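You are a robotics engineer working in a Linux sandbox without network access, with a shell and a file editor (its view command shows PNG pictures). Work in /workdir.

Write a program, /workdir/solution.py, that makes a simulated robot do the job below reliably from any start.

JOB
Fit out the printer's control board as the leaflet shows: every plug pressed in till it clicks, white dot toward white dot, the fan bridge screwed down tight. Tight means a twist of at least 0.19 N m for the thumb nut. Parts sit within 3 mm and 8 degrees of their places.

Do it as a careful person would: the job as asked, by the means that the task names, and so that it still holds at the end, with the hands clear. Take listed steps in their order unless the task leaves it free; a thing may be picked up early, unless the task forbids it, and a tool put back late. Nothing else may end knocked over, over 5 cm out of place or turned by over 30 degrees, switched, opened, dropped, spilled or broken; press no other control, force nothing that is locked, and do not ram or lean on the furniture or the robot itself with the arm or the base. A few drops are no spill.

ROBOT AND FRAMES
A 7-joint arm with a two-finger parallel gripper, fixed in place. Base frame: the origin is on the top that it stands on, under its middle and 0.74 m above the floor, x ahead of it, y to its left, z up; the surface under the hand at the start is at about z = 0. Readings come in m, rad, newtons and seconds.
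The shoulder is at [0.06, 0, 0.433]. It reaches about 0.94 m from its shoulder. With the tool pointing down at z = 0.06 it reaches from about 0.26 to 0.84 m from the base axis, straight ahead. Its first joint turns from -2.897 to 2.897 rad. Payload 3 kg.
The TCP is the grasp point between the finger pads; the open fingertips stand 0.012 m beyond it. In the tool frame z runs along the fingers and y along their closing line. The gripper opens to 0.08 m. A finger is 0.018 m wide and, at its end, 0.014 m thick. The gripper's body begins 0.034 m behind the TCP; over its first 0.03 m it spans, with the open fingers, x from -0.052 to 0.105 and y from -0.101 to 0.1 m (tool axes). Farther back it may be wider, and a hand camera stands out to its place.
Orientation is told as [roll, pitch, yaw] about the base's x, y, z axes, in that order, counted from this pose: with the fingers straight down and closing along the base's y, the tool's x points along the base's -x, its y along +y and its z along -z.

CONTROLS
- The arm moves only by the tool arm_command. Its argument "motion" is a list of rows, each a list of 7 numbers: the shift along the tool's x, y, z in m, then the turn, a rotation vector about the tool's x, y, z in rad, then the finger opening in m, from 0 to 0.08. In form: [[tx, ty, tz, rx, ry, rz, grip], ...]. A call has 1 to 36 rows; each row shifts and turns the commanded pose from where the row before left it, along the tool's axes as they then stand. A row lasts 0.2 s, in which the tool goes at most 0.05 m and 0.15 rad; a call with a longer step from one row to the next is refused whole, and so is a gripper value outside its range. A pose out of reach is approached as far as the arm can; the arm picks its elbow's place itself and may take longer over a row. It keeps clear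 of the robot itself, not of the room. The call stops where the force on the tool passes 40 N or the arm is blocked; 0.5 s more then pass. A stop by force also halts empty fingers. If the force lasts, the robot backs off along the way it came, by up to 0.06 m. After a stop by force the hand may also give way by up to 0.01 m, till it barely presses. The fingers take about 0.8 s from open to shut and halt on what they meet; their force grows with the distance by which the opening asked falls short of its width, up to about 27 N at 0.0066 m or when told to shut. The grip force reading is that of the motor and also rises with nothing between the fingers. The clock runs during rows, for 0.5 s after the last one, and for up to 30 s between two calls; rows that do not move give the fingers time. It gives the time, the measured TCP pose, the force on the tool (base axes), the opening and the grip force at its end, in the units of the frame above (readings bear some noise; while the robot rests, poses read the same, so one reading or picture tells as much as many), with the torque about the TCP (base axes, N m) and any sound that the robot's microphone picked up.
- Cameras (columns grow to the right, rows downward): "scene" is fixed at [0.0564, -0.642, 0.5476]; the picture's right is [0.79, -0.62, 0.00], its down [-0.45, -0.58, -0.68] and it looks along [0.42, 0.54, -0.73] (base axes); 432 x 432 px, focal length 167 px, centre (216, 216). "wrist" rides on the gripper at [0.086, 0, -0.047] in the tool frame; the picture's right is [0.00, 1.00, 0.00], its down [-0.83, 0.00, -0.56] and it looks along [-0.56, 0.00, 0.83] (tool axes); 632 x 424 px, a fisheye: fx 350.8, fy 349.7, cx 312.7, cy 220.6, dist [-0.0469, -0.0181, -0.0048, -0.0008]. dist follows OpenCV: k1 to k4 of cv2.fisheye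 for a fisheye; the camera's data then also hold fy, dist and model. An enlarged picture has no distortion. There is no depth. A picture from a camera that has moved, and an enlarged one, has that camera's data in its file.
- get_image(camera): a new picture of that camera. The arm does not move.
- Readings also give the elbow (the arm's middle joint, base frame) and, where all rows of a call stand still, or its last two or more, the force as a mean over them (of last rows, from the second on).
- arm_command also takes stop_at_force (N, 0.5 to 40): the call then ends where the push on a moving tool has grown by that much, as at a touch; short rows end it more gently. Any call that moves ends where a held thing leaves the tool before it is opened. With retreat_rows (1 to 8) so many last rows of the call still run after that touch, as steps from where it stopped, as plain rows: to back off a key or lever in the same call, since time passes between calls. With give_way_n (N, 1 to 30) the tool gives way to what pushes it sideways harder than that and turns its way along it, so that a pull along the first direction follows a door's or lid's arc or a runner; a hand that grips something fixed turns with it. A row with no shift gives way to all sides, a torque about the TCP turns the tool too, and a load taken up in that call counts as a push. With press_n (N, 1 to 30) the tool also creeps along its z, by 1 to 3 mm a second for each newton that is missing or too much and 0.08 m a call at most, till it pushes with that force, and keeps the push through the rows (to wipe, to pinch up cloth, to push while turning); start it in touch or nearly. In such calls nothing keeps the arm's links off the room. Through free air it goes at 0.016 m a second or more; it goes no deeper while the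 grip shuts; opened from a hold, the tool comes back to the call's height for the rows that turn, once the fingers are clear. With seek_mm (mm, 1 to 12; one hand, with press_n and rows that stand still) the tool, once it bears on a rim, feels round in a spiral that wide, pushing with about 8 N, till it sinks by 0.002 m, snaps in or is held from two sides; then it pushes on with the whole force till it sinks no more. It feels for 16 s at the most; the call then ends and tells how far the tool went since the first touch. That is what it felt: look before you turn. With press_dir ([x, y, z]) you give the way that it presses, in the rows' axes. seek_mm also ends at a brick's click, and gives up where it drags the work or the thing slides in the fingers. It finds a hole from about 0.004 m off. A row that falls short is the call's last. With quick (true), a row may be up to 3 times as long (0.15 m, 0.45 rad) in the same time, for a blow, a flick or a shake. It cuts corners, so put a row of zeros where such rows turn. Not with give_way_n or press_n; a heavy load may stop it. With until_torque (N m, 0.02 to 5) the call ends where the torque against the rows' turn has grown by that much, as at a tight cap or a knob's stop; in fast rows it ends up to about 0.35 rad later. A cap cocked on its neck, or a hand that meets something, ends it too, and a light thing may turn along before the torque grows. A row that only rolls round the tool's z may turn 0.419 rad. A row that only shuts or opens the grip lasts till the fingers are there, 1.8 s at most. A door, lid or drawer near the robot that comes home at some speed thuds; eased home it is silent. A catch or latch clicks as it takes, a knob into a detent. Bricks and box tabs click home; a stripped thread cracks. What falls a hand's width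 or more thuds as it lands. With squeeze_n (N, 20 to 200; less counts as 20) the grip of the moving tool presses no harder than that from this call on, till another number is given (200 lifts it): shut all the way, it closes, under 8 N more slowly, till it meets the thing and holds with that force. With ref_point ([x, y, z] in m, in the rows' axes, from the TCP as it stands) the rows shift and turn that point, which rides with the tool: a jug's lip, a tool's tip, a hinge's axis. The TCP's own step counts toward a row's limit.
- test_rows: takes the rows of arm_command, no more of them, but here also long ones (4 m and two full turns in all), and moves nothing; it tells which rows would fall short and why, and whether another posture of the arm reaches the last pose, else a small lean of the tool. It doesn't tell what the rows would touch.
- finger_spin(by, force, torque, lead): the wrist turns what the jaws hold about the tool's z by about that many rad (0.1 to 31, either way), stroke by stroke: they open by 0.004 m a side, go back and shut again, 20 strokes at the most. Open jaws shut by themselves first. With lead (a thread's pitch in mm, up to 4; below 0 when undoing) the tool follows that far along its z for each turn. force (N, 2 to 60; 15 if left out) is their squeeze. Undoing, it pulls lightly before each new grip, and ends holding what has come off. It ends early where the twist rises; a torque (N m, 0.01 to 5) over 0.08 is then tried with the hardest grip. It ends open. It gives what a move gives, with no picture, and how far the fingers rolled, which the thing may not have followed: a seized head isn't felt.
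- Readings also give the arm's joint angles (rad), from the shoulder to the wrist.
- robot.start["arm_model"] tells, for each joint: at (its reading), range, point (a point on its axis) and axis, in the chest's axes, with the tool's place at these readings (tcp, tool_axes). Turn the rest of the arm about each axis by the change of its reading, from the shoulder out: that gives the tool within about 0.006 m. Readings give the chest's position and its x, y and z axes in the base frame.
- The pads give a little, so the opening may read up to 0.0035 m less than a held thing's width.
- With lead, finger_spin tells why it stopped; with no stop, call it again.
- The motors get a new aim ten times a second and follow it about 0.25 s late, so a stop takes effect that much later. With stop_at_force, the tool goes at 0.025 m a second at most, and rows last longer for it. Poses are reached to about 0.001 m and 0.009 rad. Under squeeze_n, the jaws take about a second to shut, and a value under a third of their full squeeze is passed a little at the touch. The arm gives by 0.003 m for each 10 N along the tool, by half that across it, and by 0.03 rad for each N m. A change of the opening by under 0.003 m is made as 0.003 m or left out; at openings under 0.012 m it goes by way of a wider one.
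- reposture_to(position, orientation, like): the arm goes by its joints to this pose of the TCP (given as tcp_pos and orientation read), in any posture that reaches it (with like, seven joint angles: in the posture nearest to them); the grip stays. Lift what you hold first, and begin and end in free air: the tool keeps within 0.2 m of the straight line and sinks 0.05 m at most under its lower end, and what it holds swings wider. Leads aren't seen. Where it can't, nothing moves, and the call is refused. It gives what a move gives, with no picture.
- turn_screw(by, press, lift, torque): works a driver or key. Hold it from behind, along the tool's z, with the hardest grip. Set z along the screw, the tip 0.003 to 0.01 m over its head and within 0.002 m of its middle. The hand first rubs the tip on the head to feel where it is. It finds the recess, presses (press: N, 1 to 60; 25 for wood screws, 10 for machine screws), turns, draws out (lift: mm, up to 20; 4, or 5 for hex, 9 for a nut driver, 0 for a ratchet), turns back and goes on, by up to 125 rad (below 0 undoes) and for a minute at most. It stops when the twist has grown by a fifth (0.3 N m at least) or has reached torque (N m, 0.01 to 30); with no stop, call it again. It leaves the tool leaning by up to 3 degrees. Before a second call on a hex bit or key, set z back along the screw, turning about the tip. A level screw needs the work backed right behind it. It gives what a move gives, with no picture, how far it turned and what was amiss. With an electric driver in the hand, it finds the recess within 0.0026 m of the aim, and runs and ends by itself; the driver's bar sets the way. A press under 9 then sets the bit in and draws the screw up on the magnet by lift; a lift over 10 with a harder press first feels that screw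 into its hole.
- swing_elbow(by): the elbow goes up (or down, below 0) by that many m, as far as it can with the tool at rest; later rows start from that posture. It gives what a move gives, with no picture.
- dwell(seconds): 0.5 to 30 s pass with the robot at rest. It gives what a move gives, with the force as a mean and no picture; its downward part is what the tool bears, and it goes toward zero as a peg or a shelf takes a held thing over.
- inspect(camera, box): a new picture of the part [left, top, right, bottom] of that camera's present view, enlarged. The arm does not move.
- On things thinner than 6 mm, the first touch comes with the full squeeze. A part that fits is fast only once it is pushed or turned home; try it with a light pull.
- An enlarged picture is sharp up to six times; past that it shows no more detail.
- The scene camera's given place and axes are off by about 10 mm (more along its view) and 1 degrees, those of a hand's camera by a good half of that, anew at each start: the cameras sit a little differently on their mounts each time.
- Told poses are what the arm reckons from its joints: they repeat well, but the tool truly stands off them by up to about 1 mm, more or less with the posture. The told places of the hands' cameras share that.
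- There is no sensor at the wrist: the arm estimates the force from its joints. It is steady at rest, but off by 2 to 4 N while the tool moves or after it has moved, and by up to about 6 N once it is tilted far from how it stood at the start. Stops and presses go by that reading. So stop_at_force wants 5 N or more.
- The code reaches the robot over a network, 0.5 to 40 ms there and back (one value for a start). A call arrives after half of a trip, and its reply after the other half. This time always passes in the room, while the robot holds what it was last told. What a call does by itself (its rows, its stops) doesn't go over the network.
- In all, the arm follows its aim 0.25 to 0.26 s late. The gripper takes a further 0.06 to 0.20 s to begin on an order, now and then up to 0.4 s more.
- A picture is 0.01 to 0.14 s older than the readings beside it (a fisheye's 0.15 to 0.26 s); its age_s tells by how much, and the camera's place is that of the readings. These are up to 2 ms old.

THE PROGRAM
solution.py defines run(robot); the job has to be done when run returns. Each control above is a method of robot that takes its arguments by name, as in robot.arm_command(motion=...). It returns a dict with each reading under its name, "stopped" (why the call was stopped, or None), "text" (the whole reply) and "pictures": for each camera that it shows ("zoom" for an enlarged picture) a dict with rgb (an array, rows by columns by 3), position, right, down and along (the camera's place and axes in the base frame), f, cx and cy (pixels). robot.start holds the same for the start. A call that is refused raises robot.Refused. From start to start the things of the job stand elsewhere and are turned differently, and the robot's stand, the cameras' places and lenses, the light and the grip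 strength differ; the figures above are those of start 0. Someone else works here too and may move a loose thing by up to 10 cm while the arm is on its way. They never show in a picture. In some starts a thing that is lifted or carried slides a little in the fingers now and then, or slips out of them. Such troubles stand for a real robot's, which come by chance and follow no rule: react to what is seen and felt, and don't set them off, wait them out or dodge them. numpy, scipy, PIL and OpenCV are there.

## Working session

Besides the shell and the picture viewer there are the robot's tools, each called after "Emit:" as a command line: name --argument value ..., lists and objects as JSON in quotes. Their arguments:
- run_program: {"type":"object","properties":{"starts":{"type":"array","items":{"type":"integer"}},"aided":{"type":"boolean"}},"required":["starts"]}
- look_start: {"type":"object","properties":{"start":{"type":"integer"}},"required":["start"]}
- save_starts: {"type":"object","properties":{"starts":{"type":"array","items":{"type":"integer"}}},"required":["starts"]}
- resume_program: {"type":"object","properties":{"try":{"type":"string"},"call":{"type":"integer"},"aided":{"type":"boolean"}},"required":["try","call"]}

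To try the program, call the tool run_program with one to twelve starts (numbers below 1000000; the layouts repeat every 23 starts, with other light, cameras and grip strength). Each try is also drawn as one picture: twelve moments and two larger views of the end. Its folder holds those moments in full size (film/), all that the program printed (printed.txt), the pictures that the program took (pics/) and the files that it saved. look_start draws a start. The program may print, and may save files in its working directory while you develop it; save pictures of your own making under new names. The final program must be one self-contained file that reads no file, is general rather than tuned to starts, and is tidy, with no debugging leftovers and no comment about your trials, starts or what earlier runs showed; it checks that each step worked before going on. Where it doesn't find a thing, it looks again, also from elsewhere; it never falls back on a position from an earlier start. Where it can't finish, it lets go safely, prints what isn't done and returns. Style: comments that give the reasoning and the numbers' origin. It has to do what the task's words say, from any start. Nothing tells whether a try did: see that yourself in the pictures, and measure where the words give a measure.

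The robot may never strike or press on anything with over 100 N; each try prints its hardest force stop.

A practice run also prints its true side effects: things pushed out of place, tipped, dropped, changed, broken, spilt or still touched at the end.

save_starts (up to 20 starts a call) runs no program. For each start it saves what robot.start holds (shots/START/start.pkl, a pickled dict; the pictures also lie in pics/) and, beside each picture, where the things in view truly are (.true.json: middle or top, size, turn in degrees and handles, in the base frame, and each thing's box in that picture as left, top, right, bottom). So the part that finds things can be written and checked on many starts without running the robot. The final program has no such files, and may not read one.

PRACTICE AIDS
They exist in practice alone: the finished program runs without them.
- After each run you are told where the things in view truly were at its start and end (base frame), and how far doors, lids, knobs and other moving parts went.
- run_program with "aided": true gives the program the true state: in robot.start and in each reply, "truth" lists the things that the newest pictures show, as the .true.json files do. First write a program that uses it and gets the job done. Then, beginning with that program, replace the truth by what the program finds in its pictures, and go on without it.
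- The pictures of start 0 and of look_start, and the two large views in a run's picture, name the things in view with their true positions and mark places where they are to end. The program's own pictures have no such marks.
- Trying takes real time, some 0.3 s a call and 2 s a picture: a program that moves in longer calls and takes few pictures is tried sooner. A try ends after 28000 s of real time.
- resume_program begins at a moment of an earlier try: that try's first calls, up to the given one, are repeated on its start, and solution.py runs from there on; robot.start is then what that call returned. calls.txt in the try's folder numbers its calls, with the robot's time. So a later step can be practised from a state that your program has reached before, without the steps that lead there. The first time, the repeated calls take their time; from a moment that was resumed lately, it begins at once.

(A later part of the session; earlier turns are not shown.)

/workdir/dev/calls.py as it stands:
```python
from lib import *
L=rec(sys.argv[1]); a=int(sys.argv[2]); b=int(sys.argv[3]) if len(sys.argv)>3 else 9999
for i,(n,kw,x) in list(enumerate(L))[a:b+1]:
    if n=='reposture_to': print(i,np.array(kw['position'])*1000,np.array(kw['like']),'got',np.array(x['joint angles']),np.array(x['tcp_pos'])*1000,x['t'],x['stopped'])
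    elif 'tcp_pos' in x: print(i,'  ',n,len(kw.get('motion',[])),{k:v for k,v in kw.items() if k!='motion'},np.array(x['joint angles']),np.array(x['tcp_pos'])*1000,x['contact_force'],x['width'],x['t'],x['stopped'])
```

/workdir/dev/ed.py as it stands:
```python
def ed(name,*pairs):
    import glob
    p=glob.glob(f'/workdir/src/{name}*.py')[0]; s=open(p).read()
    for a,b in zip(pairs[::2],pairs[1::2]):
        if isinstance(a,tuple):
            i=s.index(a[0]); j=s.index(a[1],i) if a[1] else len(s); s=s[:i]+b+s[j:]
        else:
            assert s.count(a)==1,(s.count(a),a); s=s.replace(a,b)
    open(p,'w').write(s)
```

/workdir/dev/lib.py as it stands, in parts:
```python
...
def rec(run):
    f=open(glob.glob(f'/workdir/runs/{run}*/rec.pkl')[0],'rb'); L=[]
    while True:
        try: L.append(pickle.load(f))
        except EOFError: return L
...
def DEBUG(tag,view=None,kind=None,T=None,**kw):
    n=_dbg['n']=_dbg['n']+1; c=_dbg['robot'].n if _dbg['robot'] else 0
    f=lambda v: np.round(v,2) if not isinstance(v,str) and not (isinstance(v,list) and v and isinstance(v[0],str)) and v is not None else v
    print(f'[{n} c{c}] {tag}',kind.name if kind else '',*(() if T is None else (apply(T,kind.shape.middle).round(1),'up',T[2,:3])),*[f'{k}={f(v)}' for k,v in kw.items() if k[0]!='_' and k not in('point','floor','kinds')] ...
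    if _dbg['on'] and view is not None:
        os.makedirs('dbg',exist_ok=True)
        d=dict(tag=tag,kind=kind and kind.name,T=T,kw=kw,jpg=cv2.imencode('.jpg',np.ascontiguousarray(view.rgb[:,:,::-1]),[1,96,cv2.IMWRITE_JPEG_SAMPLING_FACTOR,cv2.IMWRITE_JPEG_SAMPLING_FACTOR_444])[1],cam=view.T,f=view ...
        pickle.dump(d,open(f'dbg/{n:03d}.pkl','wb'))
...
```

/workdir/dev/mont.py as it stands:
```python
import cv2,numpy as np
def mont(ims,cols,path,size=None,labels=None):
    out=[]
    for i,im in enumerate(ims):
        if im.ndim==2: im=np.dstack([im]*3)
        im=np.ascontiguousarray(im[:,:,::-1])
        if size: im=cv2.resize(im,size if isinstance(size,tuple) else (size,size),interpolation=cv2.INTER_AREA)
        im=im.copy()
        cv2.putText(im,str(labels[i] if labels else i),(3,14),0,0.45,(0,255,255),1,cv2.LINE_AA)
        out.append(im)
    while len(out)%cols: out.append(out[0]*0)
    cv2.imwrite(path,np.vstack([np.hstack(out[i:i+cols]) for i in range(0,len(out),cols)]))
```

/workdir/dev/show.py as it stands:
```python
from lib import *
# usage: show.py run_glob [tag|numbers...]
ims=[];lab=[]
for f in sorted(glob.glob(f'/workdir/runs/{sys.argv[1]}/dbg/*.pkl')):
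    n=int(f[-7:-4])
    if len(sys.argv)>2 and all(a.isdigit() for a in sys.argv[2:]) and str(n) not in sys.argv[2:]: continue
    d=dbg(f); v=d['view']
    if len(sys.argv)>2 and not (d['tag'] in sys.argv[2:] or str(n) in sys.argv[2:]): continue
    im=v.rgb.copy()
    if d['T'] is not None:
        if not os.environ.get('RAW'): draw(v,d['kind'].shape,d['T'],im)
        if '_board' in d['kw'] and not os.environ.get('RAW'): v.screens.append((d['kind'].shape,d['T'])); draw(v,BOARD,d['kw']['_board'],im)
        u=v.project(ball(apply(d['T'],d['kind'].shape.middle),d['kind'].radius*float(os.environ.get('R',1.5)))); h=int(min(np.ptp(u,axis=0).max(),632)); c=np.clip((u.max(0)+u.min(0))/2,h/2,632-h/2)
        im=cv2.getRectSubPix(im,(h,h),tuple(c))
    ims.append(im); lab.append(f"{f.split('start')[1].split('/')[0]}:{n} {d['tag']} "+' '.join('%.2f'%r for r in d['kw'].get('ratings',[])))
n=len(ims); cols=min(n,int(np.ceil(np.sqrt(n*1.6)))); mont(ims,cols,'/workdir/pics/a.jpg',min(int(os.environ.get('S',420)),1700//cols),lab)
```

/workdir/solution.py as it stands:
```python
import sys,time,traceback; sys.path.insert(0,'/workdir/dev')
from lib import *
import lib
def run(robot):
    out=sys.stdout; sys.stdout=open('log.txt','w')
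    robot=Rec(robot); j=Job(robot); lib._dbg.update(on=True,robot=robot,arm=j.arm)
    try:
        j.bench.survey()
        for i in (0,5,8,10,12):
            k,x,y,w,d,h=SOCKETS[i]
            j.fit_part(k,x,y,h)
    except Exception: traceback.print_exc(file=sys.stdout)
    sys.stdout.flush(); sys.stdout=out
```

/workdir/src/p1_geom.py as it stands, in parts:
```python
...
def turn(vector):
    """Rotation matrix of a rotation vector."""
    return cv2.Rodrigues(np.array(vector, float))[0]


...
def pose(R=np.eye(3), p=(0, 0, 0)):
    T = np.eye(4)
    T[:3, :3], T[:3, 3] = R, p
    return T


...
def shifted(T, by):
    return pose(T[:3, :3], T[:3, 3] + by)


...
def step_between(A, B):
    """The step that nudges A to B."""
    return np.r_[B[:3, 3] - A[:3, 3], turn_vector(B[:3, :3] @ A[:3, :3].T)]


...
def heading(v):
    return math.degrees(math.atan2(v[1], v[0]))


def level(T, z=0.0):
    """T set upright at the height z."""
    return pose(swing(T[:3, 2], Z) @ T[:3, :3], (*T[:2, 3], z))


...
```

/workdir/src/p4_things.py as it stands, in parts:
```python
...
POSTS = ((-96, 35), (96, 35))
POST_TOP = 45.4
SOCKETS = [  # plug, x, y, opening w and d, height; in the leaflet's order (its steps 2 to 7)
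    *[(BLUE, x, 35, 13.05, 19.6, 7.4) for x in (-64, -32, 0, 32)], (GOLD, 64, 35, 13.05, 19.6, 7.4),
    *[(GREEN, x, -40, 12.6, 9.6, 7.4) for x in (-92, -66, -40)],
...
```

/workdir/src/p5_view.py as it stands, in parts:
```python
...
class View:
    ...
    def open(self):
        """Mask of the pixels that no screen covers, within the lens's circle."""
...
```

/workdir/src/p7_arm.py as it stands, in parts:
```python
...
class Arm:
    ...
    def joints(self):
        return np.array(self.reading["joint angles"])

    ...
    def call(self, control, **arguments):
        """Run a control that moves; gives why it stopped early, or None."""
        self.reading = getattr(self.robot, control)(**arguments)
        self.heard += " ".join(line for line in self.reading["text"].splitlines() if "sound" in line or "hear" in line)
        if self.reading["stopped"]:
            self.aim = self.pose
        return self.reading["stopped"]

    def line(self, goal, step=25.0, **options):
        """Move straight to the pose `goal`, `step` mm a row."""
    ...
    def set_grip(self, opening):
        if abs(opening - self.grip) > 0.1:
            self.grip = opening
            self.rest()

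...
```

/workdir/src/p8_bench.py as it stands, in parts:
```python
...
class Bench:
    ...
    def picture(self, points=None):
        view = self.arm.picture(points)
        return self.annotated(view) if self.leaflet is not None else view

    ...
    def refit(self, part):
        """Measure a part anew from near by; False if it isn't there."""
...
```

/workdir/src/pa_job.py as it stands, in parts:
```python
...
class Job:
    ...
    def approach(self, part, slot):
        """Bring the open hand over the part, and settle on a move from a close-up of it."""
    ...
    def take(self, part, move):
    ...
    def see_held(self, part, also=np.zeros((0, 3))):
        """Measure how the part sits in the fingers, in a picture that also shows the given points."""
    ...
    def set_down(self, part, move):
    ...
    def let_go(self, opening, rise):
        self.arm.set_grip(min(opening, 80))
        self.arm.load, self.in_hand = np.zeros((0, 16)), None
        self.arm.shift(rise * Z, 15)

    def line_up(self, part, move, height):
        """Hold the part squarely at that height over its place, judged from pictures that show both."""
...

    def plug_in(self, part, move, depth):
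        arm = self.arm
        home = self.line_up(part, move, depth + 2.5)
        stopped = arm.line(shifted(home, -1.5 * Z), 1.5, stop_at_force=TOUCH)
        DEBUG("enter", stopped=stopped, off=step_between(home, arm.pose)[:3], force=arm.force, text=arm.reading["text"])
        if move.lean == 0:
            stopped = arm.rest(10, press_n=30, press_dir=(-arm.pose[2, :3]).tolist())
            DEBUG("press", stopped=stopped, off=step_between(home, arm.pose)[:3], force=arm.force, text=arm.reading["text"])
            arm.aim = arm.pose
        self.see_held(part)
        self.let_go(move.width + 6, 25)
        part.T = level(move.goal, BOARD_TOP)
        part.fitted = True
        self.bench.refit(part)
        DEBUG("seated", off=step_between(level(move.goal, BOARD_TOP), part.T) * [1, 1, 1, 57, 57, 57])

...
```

```bash
cd /workdir; sed -n '/^.115 /,$p' runs/016_start0/log.txt | grep -v '^\(t:\|tcp_pos\|orient\|contact_f\|wrist_t\|width\|finger_f\|joint\|elbow\|chest\|stopped\)' | sed 's/the force on the tool changed.*tool got//' | grep -v 'plan\|down\|grip' | cut -c1-220; cd dev; python - <<'EOF'
from lib import *
L=rec('016_start0')
for i,n in((90,'blue'),(93,'blue'),(96,'blue'),(131,'green'),(135,'green'),(138,'green'),(174,'red'),(176,'red'),(179,'red'),(242,'')):
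    t=L[i][2]['truth']; t=t['things'] if isinstance(t,dict) else t
    for x in t:
        if n in x['name'] and x['centre'][2]>.019 and x['centre'][0]<.6: print(i,{k:v for k,v in x.items() if k not in('box','boxes','size')})
print(L[92][2]['heard'])
EOF
python calls.py 016_start3 44; python show.py '016_start0' 54 57 58 80 81 98 102 103
```

```text
[117 c210] held relay [ 422.6 -339.    35.9] up [-0.    0.01  1.  ] ratings=[1.66] change=[-0.08  0.47  0.19  0.55  0.01  0.34]
[118 c210] lineup relay [ 422.6 -339.    35.9] up [-0.    0.01  1.  ] score=0.62 board=[-0.45  0.48  0.03  0.01 -0.05  0.01] off=[ 0.08  0.9  -5.93 -0.65  0.42  0.25]
[119 c212] held relay [ 422.4 -337.1   30.3] up [-0.02  0.01  1.  ] ratings=[1.64] change=[-0.91  0.24  0.44  0.03 -0.88  0.25]
[120 c212] lineup relay [ 422.4 -337.1   30.3] up [-0.02  0.01  1.  ] score=0.51 board=[-0.74  0.19  0.22 -0.02 -0.05 -0.04] off=[ 0.13 -1.41 -0.21 -0.92 -0.5   0.46]
[121 c214] held relay [ 422.9 -337.9   30.5] up [-0. -0.  1.] ratings=[1.68] change=[ 0.16 -0.13 -0.12  0.01 -0.17 -0.1 ]
[122 c214] lineup relay [ 422.9 -337.9   30.5] up [-0. -0.  1.] score=0.53 board=[-0.53  0.46  0.11  0.05 -0.   -0.06] off=[-0.15 -0.13 -0.44  0.07 -0.08 -0.16]
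[123 c215] enter  stopped=stopped in row 7:  off=[ 0.18 -0.05  1.33] force=[-1.  -2.5 -0.2] text=t: 248.9
[124 c216] press  stopped=None off=[ 0.18 -0.65 -0.77] force=[-9.   1.8 28.5] text=t: 251.4
mean force: [-8.7, 2.04, 26.02]
heard: snap
[125 c217] held relay [ 422.8 -339.    22.6] up [0. 0. 1.] ratings=[1.58] change=[ 0.23  0.3  -1.24  0.11  0.1  -0.02]
[126 c220] refit relay [ 420.9 -337.3   23.5] up [-0.01  0.    1.  ] ratings=[1.64 1.64] dot=1 change=[-2.34  1.27  1.74  0.62  0.33  0.45] settle=-1.67
[127 c220] seated  off=[-2.34  1.27  1.74  0.62  0.33  0.45]
[129 c226] refit firmware stick [ 625.3 -502.1   26.1] up [0.   0.02 1.  ] ratings=[1.72 1.72] dot=0 change=[ 0.2   0.74 -0.63  0.68 -0.86  0.24] settle=0.99
[133 c234] held firmware stick [ 461.9 -378.4   50. ] up [ 0.01 -0.02  1.  ] ratings=[1.56] change=[ 0.58 -0.21  0.01  0.57  0.78 -0.28]
[134 c234] lineup firmware stick [ 461.9 -378.4   50. ] up [ 0.01 -0.02  1.  ] score=0.61 board=[-0.38  0.19 -0.47 -0.14 -0.    0.03] off=[ 0.55  0.84 -6.4   0.83 -0.26 -0.29]
[135 c236] held firmware stick [ 462.  -377.8   43.7] up [0. 0. 1.] ratings=[1.46] change=[ 0.21  0.62  0.08 -0.21 -0.21 -1.72]
[136 c236] lineup firmware stick [ 462.  -377.8   43.7] up [0. 0. 1.] score=0.61 board=[-0.54  0.41 -0.43 -0.07  0.01 -0.  ] off=[ 0.2   0.07 -0.07 -0.1   0.19 -1.54]
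[137 c237] enter  stopped=stopped in row 7:  off=[-0.33  0.19  7.27] force=[ 1.2 -2.5 -1.7] text=t: 275.0
[138 c238] press  stopped=None off=[ 0.37 -0.71  0.77] force=[-8.3  6.7 31.3] text=t: 277.6
mean force: [-6.52, 4.49, 24.42]
heard: snap
[139 c239] held firmware stick [ 460.4 -379.4   32.4] up [-0.07 -0.01  1.  ] ratings=[1.17] change=[ 2.87  2.26 -1.11 -4.02  1.27  0.45]
[140 c242] refit firmware stick [ 461.7 -379.2   34.1] up [-0.01 -0.01  1.  ] ratings=[1.49 1.49] dot=0 change=[-1.42 -1.05  3.26  0.07  0.98 -1.57] settle=-2.48
[141 c242] seated  off=[-1.42 -1.05  3.26  0.07  0.98 -1.57]
90 {'name': 'blue motor driver', 'centre': [0.404, -0.213, 0.032], 'yaw': -44.0, 'tilt': 0, 'foot_top_z': [0.021, 0.044]}
93 {'name': 'blue motor driver', 'centre': [0.404, -0.213, 0.023], 'yaw': -45.0, 'tilt': 0, 'foot_top_z': [0.011, 0.034]}
96 {'name': 'blue motor driver', 'centre': [0.404, -0.213, 0.023], 'yaw': -45.0, 'tilt': 0, 'foot_top_z': [0.011, 0.034]}
131 {'name': 'green terminal plug', 'centre': [0.331, -0.246, 0.03], 'yaw': -45.0, 'tilt': 1, 'foot_top_z': [0.019, 0.041]}
135 {'name': 'green terminal plug', 'centre': [0.331, -0.246, 0.022], 'yaw': -45.0, 'tilt': 0, 'foot_top_z': [0.011, 0.033]}
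138 {'name': 'green terminal plug', 'centre': [0.331, -0.246, 0.022], 'yaw': -45.0, 'tilt': 1, 'foot_top_z': [0.011, 0.033]}
174 {'name': 'red fuse', 'centre': [0.387, -0.302, 0.029], 'yaw': -47.0, 'tilt': 6, 'foot_top_z': [0.019, 0.039]}
176 {'name': 'red fuse', 'centre': [0.387, -0.302, 0.026], 'yaw': -47.0, 'tilt': 6, 'foot_top_z': [0.016, 0.035]}
179 {'name': 'red fuse', 'centre': [0.387, -0.302, 0.026], 'yaw': -47.0, 'tilt': 6, 'foot_top_z': [0.016, 0.035]}
242 {'name': 'blue motor driver', 'centre': [0.404, -0.213, 0.023], 'yaw': -45.0, 'tilt': 0, 'foot_top_z': [0.011, 0.034]}
242 {'name': 'green terminal plug', 'centre': [0.331, -0.246, 0.022], 'yaw': -45.0, 'tilt': 1, 'foot_top_z': [0.011, 0.033]}
242 {'name': 'red fuse', 'centre': [0.387, -0.302, 0.026], 'yaw': -47.0, 'tilt': 6, 'foot_top_z': [0.016, 0.035]}
242 {'name': 'orange relay', 'centre': [0.423, -0.338, 0.023], 'yaw': -45.0, 'tilt': 0, 'foot_top_z': [0.011, 0.035]}
242 {'name': 'teal firmware stick', 'centre': [0.463, -0.378, 0.032], 'yaw': -47.0, 'tilt': 1, 'foot_top_z': [0.011, 0.053]}
snap
44    arm_command 1 {} [ 1.01  0.71 -0.11  2.32 -0.16  0.07 -0.39] [366.1 381.6  44.1] [1.4, 0.5, 1.0] 0.0389 46.5 None
45    arm_command 8 {'stop_at_force': 7.0} [ 1.01  0.78 -0.11  2.29 -0.16  0.04 -0.38] [366.8 381.5  22.9] [-1.8, -1.6, -0.1] 0.0389 48.6 None
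46    arm_command 1 {} [ 1.01  0.78 -0.11  2.29 -0.16  0.04 -0.38] [366.7 381.4  22.9] [-1.9, -1.7, 0.1] 0.0223 49.7 None
47    arm_command 3 {} [ 1.01  0.71 -0.11  2.32 -0.17  0.07 -0.38] [366.5 381.6  44.1] [-0.2, 1.3, -2.3] 0.0223 50.8 None
48 [366.12 382.12  85.99] [ 1.    0.58 -0.1   2.38 -0.19  0.14 -0.38] got [ 1.01  0.58 -0.11  2.38 -0.17  0.14 -0.39] [365.7 381.5  86.1] 51.8 None
49 [ 49.24 393.92  86.21] [ 1.64  0.48 -0.01  2.65  0.15  0.02  0.26] got [ 1.64  0.48 -0.02  2.65  0.09  0.02  0.31] [ 48.5 393.5  86.2] 53.8 the held thing left the tool; the commanded pose is now the measured one
```

View /workdir/pics/a.jpg

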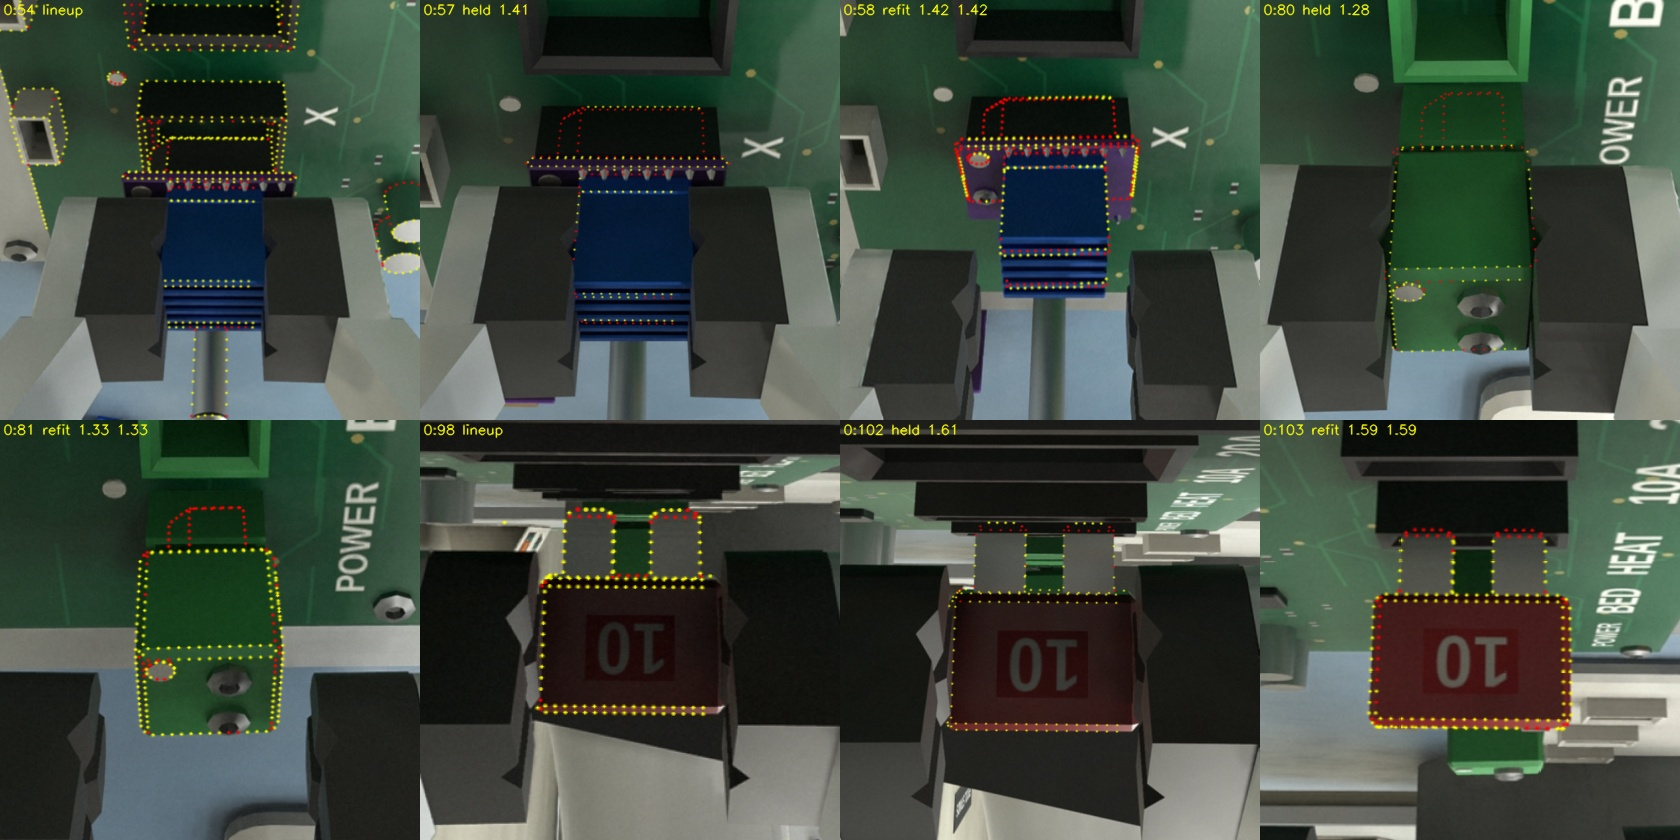

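```bash
cd /workdir/dev && python - <<'EOF'
from ed import ed
ed('p7','''        self.heard += " ".join(line for line in self.reading["text"].splitlines() if "sound" in line or "hear" in line)
''','''        self.heard += str(self.reading.get("heard") or "")
''')
ed('p4','POST_TOP = 45.4\n','POST_TOP = 45.4\nSEAT = 1.4          # the sockets\' floor\n')
ed('pa',('    def plug_in',None),'''    def press(self, force, aside=np.zeros(3), rows=10, **options):
        """Press straight down with that force, shifting `aside` meanwhile."""
        arm = self.arm
        R = arm.aim[:3, :3]
        row = [*(aside @ R / rows / 1000), 0, 0, 0, arm.grip / 1000]
        stopped = arm.call("arm_command", motion=[[float(v) for v in row]] * rows, press_n=force, press_dir=(-R[2]).tolist(), **options)
        arm.aim = arm.pose
        return stopped

    def plug_in(self, part, move, depth):
        arm, kind = self.arm, part.kind
        home = self.line_up(part, move, depth + 2.5)
        stopped = arm.line(shifted(home, -1.5 * Z), 1.5, stop_at_force=TOUCH)
        DEBUG("enter", stopped=stopped, off=step_between(home, arm.pose)[:3], force=arm.force, heard=arm.heard)
        if kind is NUT:
            for _ in range(4):
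                stopped = arm.call("finger_spin", by=31, lead=1, torque=0.28)
                DEBUG("spin", stopped=stopped, off=step_between(home, arm.pose)[:3], force=arm.force, text=arm.reading["text"])
                self.bench.picture()
                if stopped:
                    break
            arm.aim = arm.pose
            arm.grip = arm.width
        elif kind in (SPACER, BRIDGE):
            if arm.pose[2, 3] > home[2, 3] + 3:
                stopped = self.press(8, seek_mm=3)
                DEBUG("seek", stopped=stopped, off=step_between(home, arm.pose)[:3], force=arm.force, text=arm.reading["text"])
        else:
            stopped = self.press(28, -12 * move.goal[:3, 2] * [1, 1, 0])
            DEBUG("press", stopped=stopped, off=step_between(home, arm.pose)[:3], force=arm.force, heard=arm.heard)
            self.see_held(part)
        self.let_go(move.width + 8, 25)
        part.T = level(move.goal, move.goal[2, 3])
        part.fitted = True
        self.bench.refit(part)
        DEBUG("seated", off=step_between(level(move.goal, move.goal[2, 3]), part.T) * [1, 1, 1, 57, 57, 57])
        part.T = level(move.goal, move.goal[2, 3])

    def fit_part(self, kind, x, y, z, depth):
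        slot = self.bench.board @ pose(p=(x, y, z))
        part = min((p for p in self.bench.parts if p.kind is kind and not p.fitted), key=lambda p: norm(p.middle - slot[:3, 3]))
        for _ in range(5):
            move = self.approach(part, slot)
            self.take(part, move)
            if move.purpose is FIT:
                return self.plug_in(part, move, depth)
            self.set_down(part, move)
''')
s=open('../solution.py').read()
i=s.index('        for i in (0'); j=s.index('    except Exc')
s=s[:i]+'''        j.fit_part(RED,-12,-40,SEAT,4.9)
        for x,y in POSTS: j.fit_part(SPACER,x,y,0,POST_TOP)
        j.fit_part(BRIDGE,0,35,34,POST_TOP-34)
        for x,y in POSTS: j.fit_part(NUT,x,y,38,POST_TOP-38)
'''+s[j:]
open('../solution.py','w').write(s)
EOF
cat > /workdir/dev/lg.sh <<'EOF'
#!/bin/bash
# lg.sh RUN [pattern to drop]
sed -n '/ plan /,$p' /workdir/runs/$1/log.txt | grep -v '^\(t:\|tcp_pos\|orient\|contact_f\|wrist_t\|width\|finger_f\|joint\|elbow\|chest\|stopped\|    ~\)' | sed 's/the force on the tool changed.*tool got//; s/  */ /g; s/\[ /[/g' | grep -v "${2:-zzzz}" | cut -c1-${W:-230}
EOF
chmod +x lg.sh
```

```text
(no output)
```

Emit:
run_program --starts '[0]' --aided true

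```text
start 0: the program ran to its end; ended at 628 s after 213 calls; force stops 0; side effects: none; picture: runs/017_start0/film.png
truly, at the start (base frame, m): fan bridge middle [0.331, -0.376, 0.007], turned -45.0 degrees; white spacer middle [0.411, -0.045, 0.017], turned -120.0 degrees; white spacer middle [0.495, -0.465, 0.017], turned 52.0 degrees; blue motor driver middle [0.222, -0.271, 0.008], turned 120.0 degrees; blue motor driver middle [0.339, -0.178, 0.011], turned 153.0 degrees; blue motor driver middle [0.293, -0.046, 0.008], turned -70.0 degrees; blue motor driver middle [0.171, -0.203, 0.014], turned -59.0 degrees; gold motor driver middle [0.371, -0.142, 0.009], turned 135.0 degrees; green terminal plug middle [0.233, -0.466, 0.008], turned 148.0 degrees; green terminal plug middle [0.577, -0.649, 0.008], turned -82.0 degrees; green terminal plug middle [0.288, -0.58, 0.008], turned -158.0 degrees; red fuse middle [0.477, -0.518, 0.003], turned -81.0 degrees; yellow fuse middle [0.536, -0.25, 0.003], turned 57.0 degrees; orange relay middle [0.245, 0.028, 0.009], turned 149.0 degrees; wireless module middle [0.694, -0.477, 0.026], turned -50.0 degrees; teal firmware stick middle [0.625, -0.502, 0.027], turned -50.0 degrees
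truly, at the end (base frame, m): fan bridge middle [0.449, -0.258, 0.052], turned -45.0 degrees; white spacer middle [0.382, -0.19, 0.028], turned -125.0 degrees; white spacer middle [0.517, -0.326, 0.028], turned 58.0 degrees; blue motor driver middle [0.222, -0.271, 0.008], turned 120.0 degrees; blue motor driver middle [0.171, -0.203, 0.014], turned -59.0 degrees; gold motor driver middle [0.371, -0.142, 0.009], turned 135.0 degrees; green terminal plug middle [0.233, -0.466, 0.008], turned 148.0 degrees; green terminal plug middle [0.577, -0.649, 0.008], turned -82.0 degrees; green terminal plug middle [0.288, -0.58, 0.008], turned -158.0 degrees; red fuse middle [0.388, -0.303, 0.021], turned -46.0 degrees; yellow fuse middle [0.536, -0.25, 0.003], turned 57.0 degrees; wireless module middle [0.694, -0.477, 0.026], turned -50.0 degrees; teal firmware stick middle [0.625, -0.502, 0.027], turned -50.0 degrees; thumb nut middle [0.517, -0.326, 0.056], turned 140.0 degrees; thumb nut middle [0.381, -0.19, 0.056], turned -85.0 degrees; plug holder middle [0.623, -0.445, 0.006], turned -50.0 degrees
```

```bash
cd /workdir; W=300 dev/lg.sh 017_start0 'plan\|down\|grip\|held\|refit'
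```

```text
[39 c57] set lean=0 stopped=None off=[0.1 -0.27 0.39] force=[-1. -1.1 1.8]
[46 c74] lineup red fuse [386.6 -302.8 33.5] up [0.14 -0. 0.99] score=0.46 board=[-0.12 0.14 -0.27 -0.22 -0.3 -0.07] off=[0.29 0.56 -5.72 0.54 0.15 0.16]
[48 c76] lineup red fuse [386.4 -302.4 27.3] up [0.13 0. 0.99] score=0.56 board=[-0.67 0.93 -0.49 -0.01 -0.22 0.01] off=[-0.07 0.81 0.25 0.08 0.27 -0.24]
[50 c78] lineup red fuse [386.7 -302.5 27.3] up [0.12 0. 0.99] score=0.58 board=[-0.6 0.55 0.11 0.06 -0.16 0.02] off=[-0.21 0.44 0.9 -0.29 -0.17 0.23]
[51 c79] enter stopped=stopped in row 6: off=[0.43 -0.28 3.33] force=[-3.2 -1.3 0.9] heard=
[52 c80] press stopped=None off=[1.93 -2.08 -4.87] force=[-8.6 2.4 26.9] heard=snap
[55 c84] seated off=[-0.08 -0.13 -0.6 -3.24 -3.55 1.09]
[64 c102] lineup spacer [380.7 -191.3 79.6] up [-0. 0. 1.] score=0.64 board=[-0.12 0.16 0.23 -0.04 -0.06 0.16] off=[0.54 0.46 -4.58 -0.17 0.01 1.3 ]
[66 c104] lineup spacer [381.3 -190.8 74.6] up [-0. 0. 1.] score=0.62 board=[-0.13 -0.17 0.68 -0.04 -0.04 0.09] off=[-0.11 -0.36 0.82 -0.19 -0.01 0.55]
[67 c105] enter stopped=stopped in row 33: off=[0.23 0.59 0.39] force=[0.4 -0.6 0.6] heard=snap
[69 c108] seated off=[-1.55 1.49 1.53 -0.18 -0.08 -42.62]
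[78 c126] lineup spacer [517.1 -326.6 80.8] up [-0. -0.01 1. ] score=0.7 board=[-0.44 0.01 0.22 0. 0.12 0.08] off=[-0.05 0.12 -5.86 0.05 -0.24 1.01]
[80 c128] lineup spacer [517. -326.3 74.2] up [-0.01 -0. 1. ] score=0.72 board=[-0.48 0.26 -0.74 0.05 0.13 0.04] off=[0.03 0.11 -0.2 -0.05 -0.29 1.46]
[81 c129] enter stopped=stopped in row 34: off=[0.52 -0.23 1.4 ] force=[-0.1 -0.2 0.4] heard=snap
[83 c132] seated off=[-0.71 0.64 1.93 -0.16 0.05 -124.74]
[90 c145] lineup fan bridge [449.4 -259.4 70.7] up [-0. 0. 1.] score=0.56 board=[-0.12 0.88 0.55 -0.1 0.07 0.24] off=[-0.11 1.58 -5.39 0.02 -0.02 0.22]
[92 c147] lineup fan bridge [449.2 -257.9 65.3] up [-0. 0. 1.] score=0.58 board=[-0.55 0.13 0.04 -0.07 -0.02 0.27] off=[-0.35 -0.62 -0.49 0. -0.09 0.23]
[94 c149] lineup fan bridge [448.6 -258.7 65.2] up [-0. 0. 1.] score=0.57 board=[-1.04 0.17 -0.12 -0.08 -0.01 0.26] off=[-0.21 0.16 -0.55 0.04 -0.12 0.27]
[95 c150] enter stopped=stopped in row 11: off=[0.95 -0.35 0.15] force=[-0.5 -1.2 2. ] heard=snap
[97 c153] seated off=[-0.53 0.12 0.67 0.22 0.04 0.13]
[106 c169] lineup thumb nut [381.1 -190.3 70.3] up [-0.01 -0.01 1. ] score=0.3 board=[0.4 0.03 0.42 0.01 -0.03 0.02] off=[0.56 -0.61 -5.12 -0.26 0.82 2.55]
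[108 c171] lineup thumb nut [381.1 -191.4 65.6] up [-0.01 0.01 1. ] score=0.26 board=[0.15 -0.54 1.17 -0.02 0.11 0.06] off=[0.43 0.04 0.29 0.86 -0.18 3.26]
[110 c173] lineup thumb nut [381.4 -191.4 66.5] up [0.01 0.01 1. ] score=0.23 board=[0.42 0.62 0.25 -0.04 0.03 0.2 ] off=[0.5 1.11 -1.54 0.04 -0.68 -0.4 ]
[111 c175] enter stopped=stopped in row 5: off=[0.01 -0.79 7.43] force=[-1.3 -1.5 0.7] heard=snap
[112 c176] spin stopped=None off=[-1.99 -0.09 5.83] force=[0.3 -1.5 1.1] text=t: 280.1
mean force: [-0.52, -0.33, 0.72]
fingers rolled: 18.151
strokes: 7
[113 c178] spin stopped=None off=[-1.79 0.41 5.53] force=[-0.3 -2.5 0.3] text=t: 352.0
mean force: [-0.41, -2.43, 0.4]
fingers rolled: 15.882
strokes: 6
[114 c180] spin stopped=it turns too hard, or the strokes slip, at about 0.24 N m off=[-1.69 0.01 5.83] force=[-0.3 -1.5 0.1] text=t: 396.9
mean force: [-0.22, -1.69, 0.13]
fingers rolled: 3.84
strokes: 4
[116 c184] seated off=[-0.12 1.13 1.62 -0.18 0.29 152.36]
[123 c196] lineup thumb nut [517.3 -326.8 70.6] up [-0. -0. 1.] score=0.24 board=[-1.09 1.29 -1.36 0.06 0.06 0.03] off=[-1.03 1.6 -7.22 0.15 0.16 0.7 ]
[125 c198] lineup thumb nut [515.6 -325.3 63. ] up [-0.01 -0. 1. ] score=0.24 board=[1.34 0.24 1.33 -0.03 -0.07 0.03] off=[3.01 -0.86 3.03 0.27 0.33 0.24]
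[127 c200] lineup thumb nut [519. -326.2 66.8] up [-0.01 -0. 1. ] score=0.29 board=[-0.71 1.2 -0.94 0.05 0.03 0.04] off=[-2.37 0.94 -3.03 0.46 0.47 0.84]
[128 c202] enter stopped=stopped in row 3: off=[-0.07 -0.1 8.43] force=[0. -1.4 1.1] heard=snap
[129 c203] spin stopped=None off=[1.53 -2. 5.93] force=[0.2 -3.5 -0.3] text=t: 482.7
mean force: [-0.11, -3.3, -0.18]
fingers rolled: 17.977
strokes: 7
[130 c205] spin stopped=None off=[0.33 -1.2 6.43] force=[-0.7 -0.5 0.8] text=t: 544.0
mean force: [-0.57, -0.47, 0.74]
fingers rolled: 15.708
strokes: 6
[131 c207] spin stopped=None off=[0.53 -1.1 6.13] force=[-1. -2.1 1.2] text=t: 610.0
mean force: [-0.92, -2.16, 1.29]
fingers rolled: 7.767
strokes: 7
[132 c209] spin stopped=the twist at the wrist rose to the torque asked for off=[0.43 -1.4 6.73] force=[-0.5 -1.9 1. ] text=t: 626.1
mean force: [-0.52, -2.07, 1.15]
fingers rolled: 1.169
strokes: 3
[134 c213] seated off=[-0.59 1.11 2.51 0.03 0.03 -8.31]
```

```bash
cd /workdir/dev; R=1.3 python show.py '017_start0' 53 66 94 96 110 115 127 133; python - <<'EOF'
from lib import *
L=rec('017_start0')
for i in (173,177,179,181,184,200,204,206,208,210,213):
    t=L[i][2]['truth']; t=t['things'] if isinstance(t,dict) else t
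    for x in t:
        if 'nut' in x['name'] and x['centre'][2]>.019 and (x['centre'][0]>.45)==(i>190): print(i,{k:v for k,v in x.items() if k not in('box','boxes','size')})
EOF
```

```text
177 {'name': 'thumb nut', 'centre': [0.381, -0.19, 0.059], 'yaw': -68.0, 'tilt': 0, 'foot_top_z': [0.052, 0.066]}
179 {'name': 'thumb nut', 'centre': [0.381, -0.19, 0.057], 'yaw': 105.0, 'tilt': 0, 'foot_top_z': [0.05, 0.064]}
181 {'name': 'thumb nut', 'centre': [0.381, -0.19, 0.056], 'yaw': -90.0, 'tilt': 0, 'foot_top_z': [0.049, 0.063]}
184 {'name': 'thumb nut', 'centre': [0.381, -0.19, 0.056], 'yaw': -90.0, 'tilt': 0, 'foot_top_z': [0.049, 0.063]}
200 {'name': 'thumb nut', 'centre': [0.52, -0.327, 0.067], 'yaw': 124.0, 'tilt': 1, 'foot_top_z': [0.06, 0.074]}
204 {'name': 'thumb nut', 'centre': [0.517, -0.326, 0.059], 'yaw': 174.0, 'tilt': 0, 'foot_top_z': [0.052, 0.066]}
206 {'name': 'thumb nut', 'centre': [0.517, -0.326, 0.057], 'yaw': -7.0, 'tilt': 0, 'foot_top_z': [0.05, 0.064]}
208 {'name': 'thumb nut', 'centre': [0.517, -0.326, 0.056], 'yaw': 140.0, 'tilt': 0, 'foot_top_z': [0.049, 0.063]}
210 {'name': 'thumb nut', 'centre': [0.517, -0.326, 0.056], 'yaw': 140.0, 'tilt': 0, 'foot_top_z': [0.049, 0.063]}
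213 {'name': 'thumb nut', 'centre': [0.517, -0.326, 0.056], 'yaw': 140.0, 'tilt': 0, 'foot_top_z': [0.049, 0.063]}
```

View /workdir/pics/a.jpg

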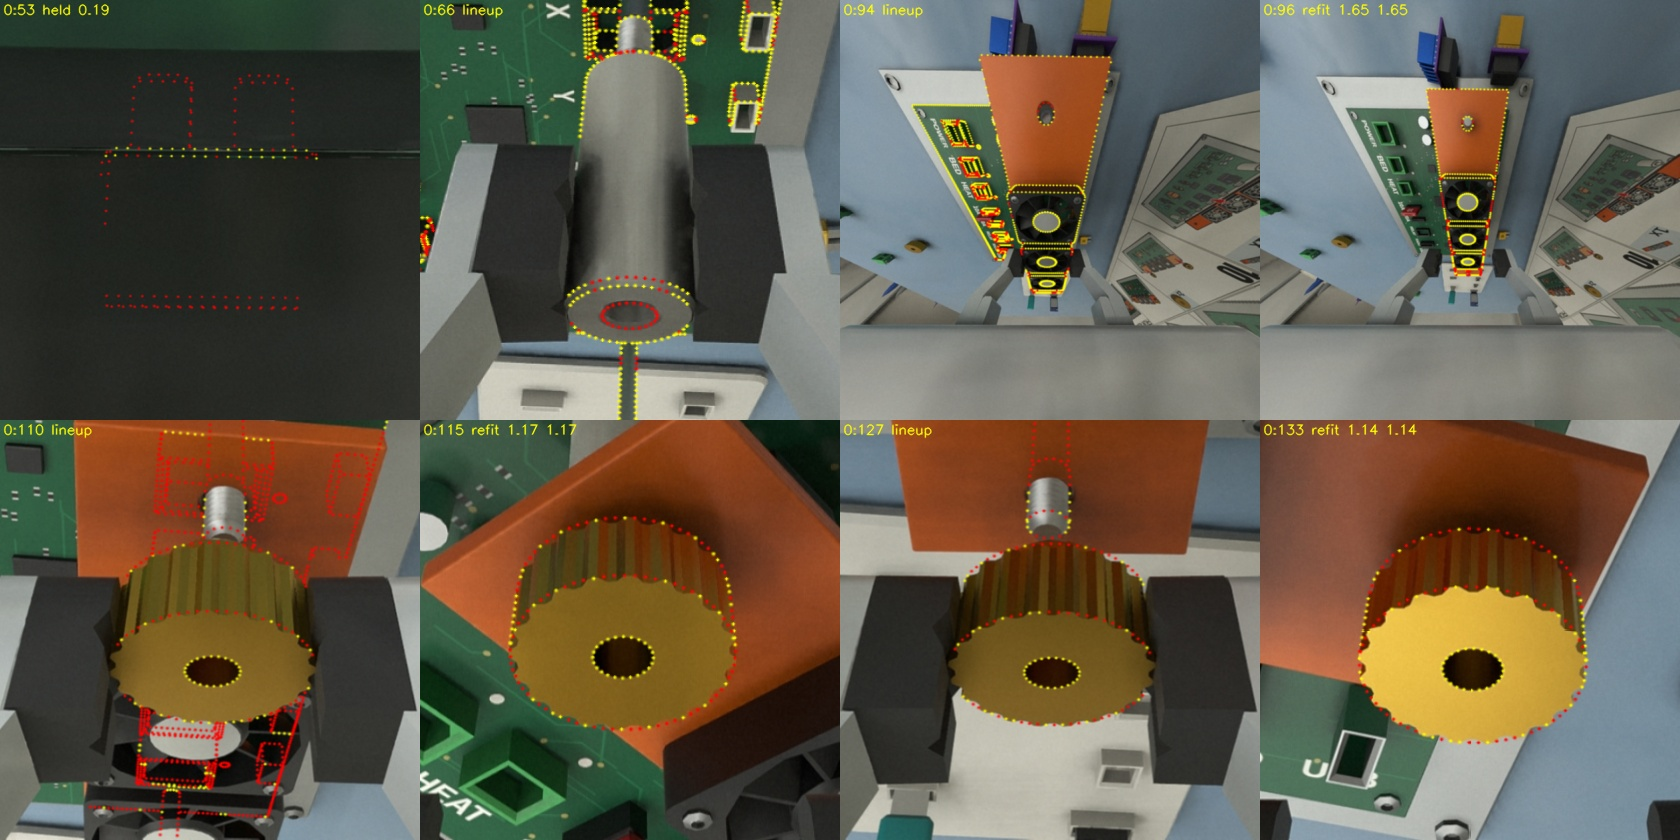

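```bash
cd /workdir && cp solution.py dev/sol_dev.py && cat > solution.py <<'EOF'
import sys,time,traceback; sys.path.insert(0,'/workdir/dev')
from lib import *
def run(robot):
    a=Arm.__new__(Arm); a.robot=robot; a.reading=robot.start; a.aim=a.pose; a.grip=0; a.heard=''; P0=a.pose
    def nut():
        t=robot.get_image(camera='wrist')['truth']; t=t['things'] if isinstance(t,dict) else t
        return [(x['yaw'],x['foot_top_z']) for x in t if 'nut' in x['name'] and x['centre'][2]>.03]
    print(P0[:3,3],heading(P0[:3,1]),a.joints)
    for i in range(4):
        s=a.call('finger_spin',by=31,lead=0.05,torque=0.28); r=a.reading
        print(s,step_between(P0,a.pose),a.force,r['wrist_torque'],r['fingers rolled'],r['strokes'],r['t'],a.width,a.joints[6],nut())
        if s: break
    a.aim=a.pose; a.grip=36; a.line(P0); a.line(shifted(P0,-7*Z)); print(a.force,a.reading['wrist_torque']); a.set_grip(0); print(a.force,a.reading['wrist_torque'],a.width)
    for i in range(14):
        a.line(a.aim@pose(turn(0.008*Z))); print(i,step_between(P0,a.pose)[5].round(4),a.reading['wrist_torque'],a.heard)
        if abs(a.reading['wrist_torque'][2])>0.4: break
    a.set_grip(36); print(nut())
EOF
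```

```text
(no output)
```

Emit:
resume_program --try "017_start0" --call 175 --aided true

```text
start 0: the program ran to its end; ended at 418 s after 25 calls; force stops 0; side effects: none; picture: runs/018_start0/film.png
truly, at the start (base frame, m): fan bridge middle [0.331, -0.376, 0.007], turned -45.0 degrees; white spacer middle [0.411, -0.045, 0.017], turned -120.0 degrees; white spacer middle [0.495, -0.465, 0.017], turned 52.0 degrees; blue motor driver middle [0.222, -0.271, 0.008], turned 120.0 degrees; blue motor driver middle [0.339, -0.178, 0.011], turned 153.0 degrees; blue motor driver middle [0.293, -0.046, 0.008], turned -70.0 degrees; blue motor driver middle [0.171, -0.203, 0.014], turned -59.0 degrees; gold motor driver middle [0.371, -0.142, 0.009], turned 135.0 degrees; green terminal plug middle [0.233, -0.466, 0.008], turned 148.0 degrees; green terminal plug middle [0.577, -0.649, 0.008], turned -82.0 degrees; green terminal plug middle [0.288, -0.58, 0.008], turned -158.0 degrees; red fuse middle [0.477, -0.518, 0.003], turned -81.0 degrees; yellow fuse middle [0.536, -0.25, 0.003], turned 57.0 degrees; orange relay middle [0.245, 0.028, 0.009], turned 149.0 degrees; wireless module middle [0.694, -0.477, 0.026], turned -50.0 degrees; teal firmware stick middle [0.625, -0.502, 0.027], turned -50.0 degrees
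truly, at the end (base frame, m): fan bridge middle [0.449, -0.258, 0.052], turned -45.0 degrees; white spacer middle [0.381, -0.191, 0.028], turned -126.0 degrees; blue motor driver middle [0.222, -0.271, 0.008], turned 120.0 degrees; blue motor driver middle [0.339, -0.178, 0.011], turned 153.0 degrees; blue motor driver middle [0.171, -0.203, 0.014], turned -59.0 degrees; gold motor driver middle [0.371, -0.142, 0.009], turned 135.0 degrees; green terminal plug middle [0.233, -0.466, 0.008], turned 148.0 degrees; green terminal plug middle [0.577, -0.649, 0.008], turned -82.0 degrees; green terminal plug middle [0.288, -0.58, 0.008], turned -158.0 degrees; red fuse middle [0.388, -0.303, 0.021], turned -46.0 degrees; wireless module middle [0.694, -0.477, 0.026], turned -50.0 degrees; teal firmware stick middle [0.625, -0.502, 0.027], turned -50.0 degrees; thumb nut middle [0.118, -0.389, 0.007], turned 56.0 degrees; thumb nut middle [0.381, -0.19, 0.056], turned -89.0 degrees; driver holder middle [0.157, -0.161, 0.006], turned -48.0 degrees; leaflet middle [0.667, -0.155, 0.133], turned -34.0 degrees
[ 382.8 -191.3   72.9] 50.17805817086845 [-0.58  0.51 -0.01  2.68 -0.2  -0.04  0.31]
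None [-1.2   1.2  -1.4  -0.03  0.02 -2.46] [-0.2 -2.5 -0.5] [0.37, -0.06, 0.03] 15.01 6 281.5 80.0 1.726 [(110.0, [0.053, 0.067])]
None [-1.2   1.   -1.1  -0.04  0.03 -2.46] [-0.1 -2.7  1. ] [0.27, 0.18, -0.11] 12.566 5 342.6 57.8 1.712 [(112.0, [0.051, 0.065])]
the twist at the wrist rose to the torque asked for [-1.1   1.4  -0.2  -0.03  0.03 -1.25] [-0.3 -2.2  2.1] [0.2, 0.05, -0.01] 11.03 6 402.1 37.400000000000006 0.702 [(-88.0, [0.049, 0.063])]
[ 0.  -0.4  1.3] [-0.04, -0.06, 0.02]
[0.9 0.  1.5] [-0.15, 0.02, 0.06] 24.2
0 -0.0029 [0.12, -0.21, 0.09] 
1 -0.008 [-0.15, 0.04, 0.15] 
2 -0.022 [-0.18, -0.14, 0.37] 
3 -0.03 [-0.3, -0.05, 0.36] 
4 -0.035 [-0.26, -0.04, 0.28] 
5 -0.041 [-0.04, -0.3, 0.29] 
6 -0.049 [-0.12, -0.29, 0.35] 
7 -0.061 [0.0, -0.09, 0.37] 
8 -0.068 [-0.19, 0.03, 0.26] 
9 -0.076 [-0.05, -0.14, 0.32] 
10 -0.083 [-0.17, 0.0, 0.31] 
11 -0.09 [-0.16, 0.06, 0.19] 
12 -0.099 [0.02, -0.21, 0.17] 
13 -0.108 [-0.17, 0.02, 0.18] 
[(-89.0, [0.049, 0.063])]
```

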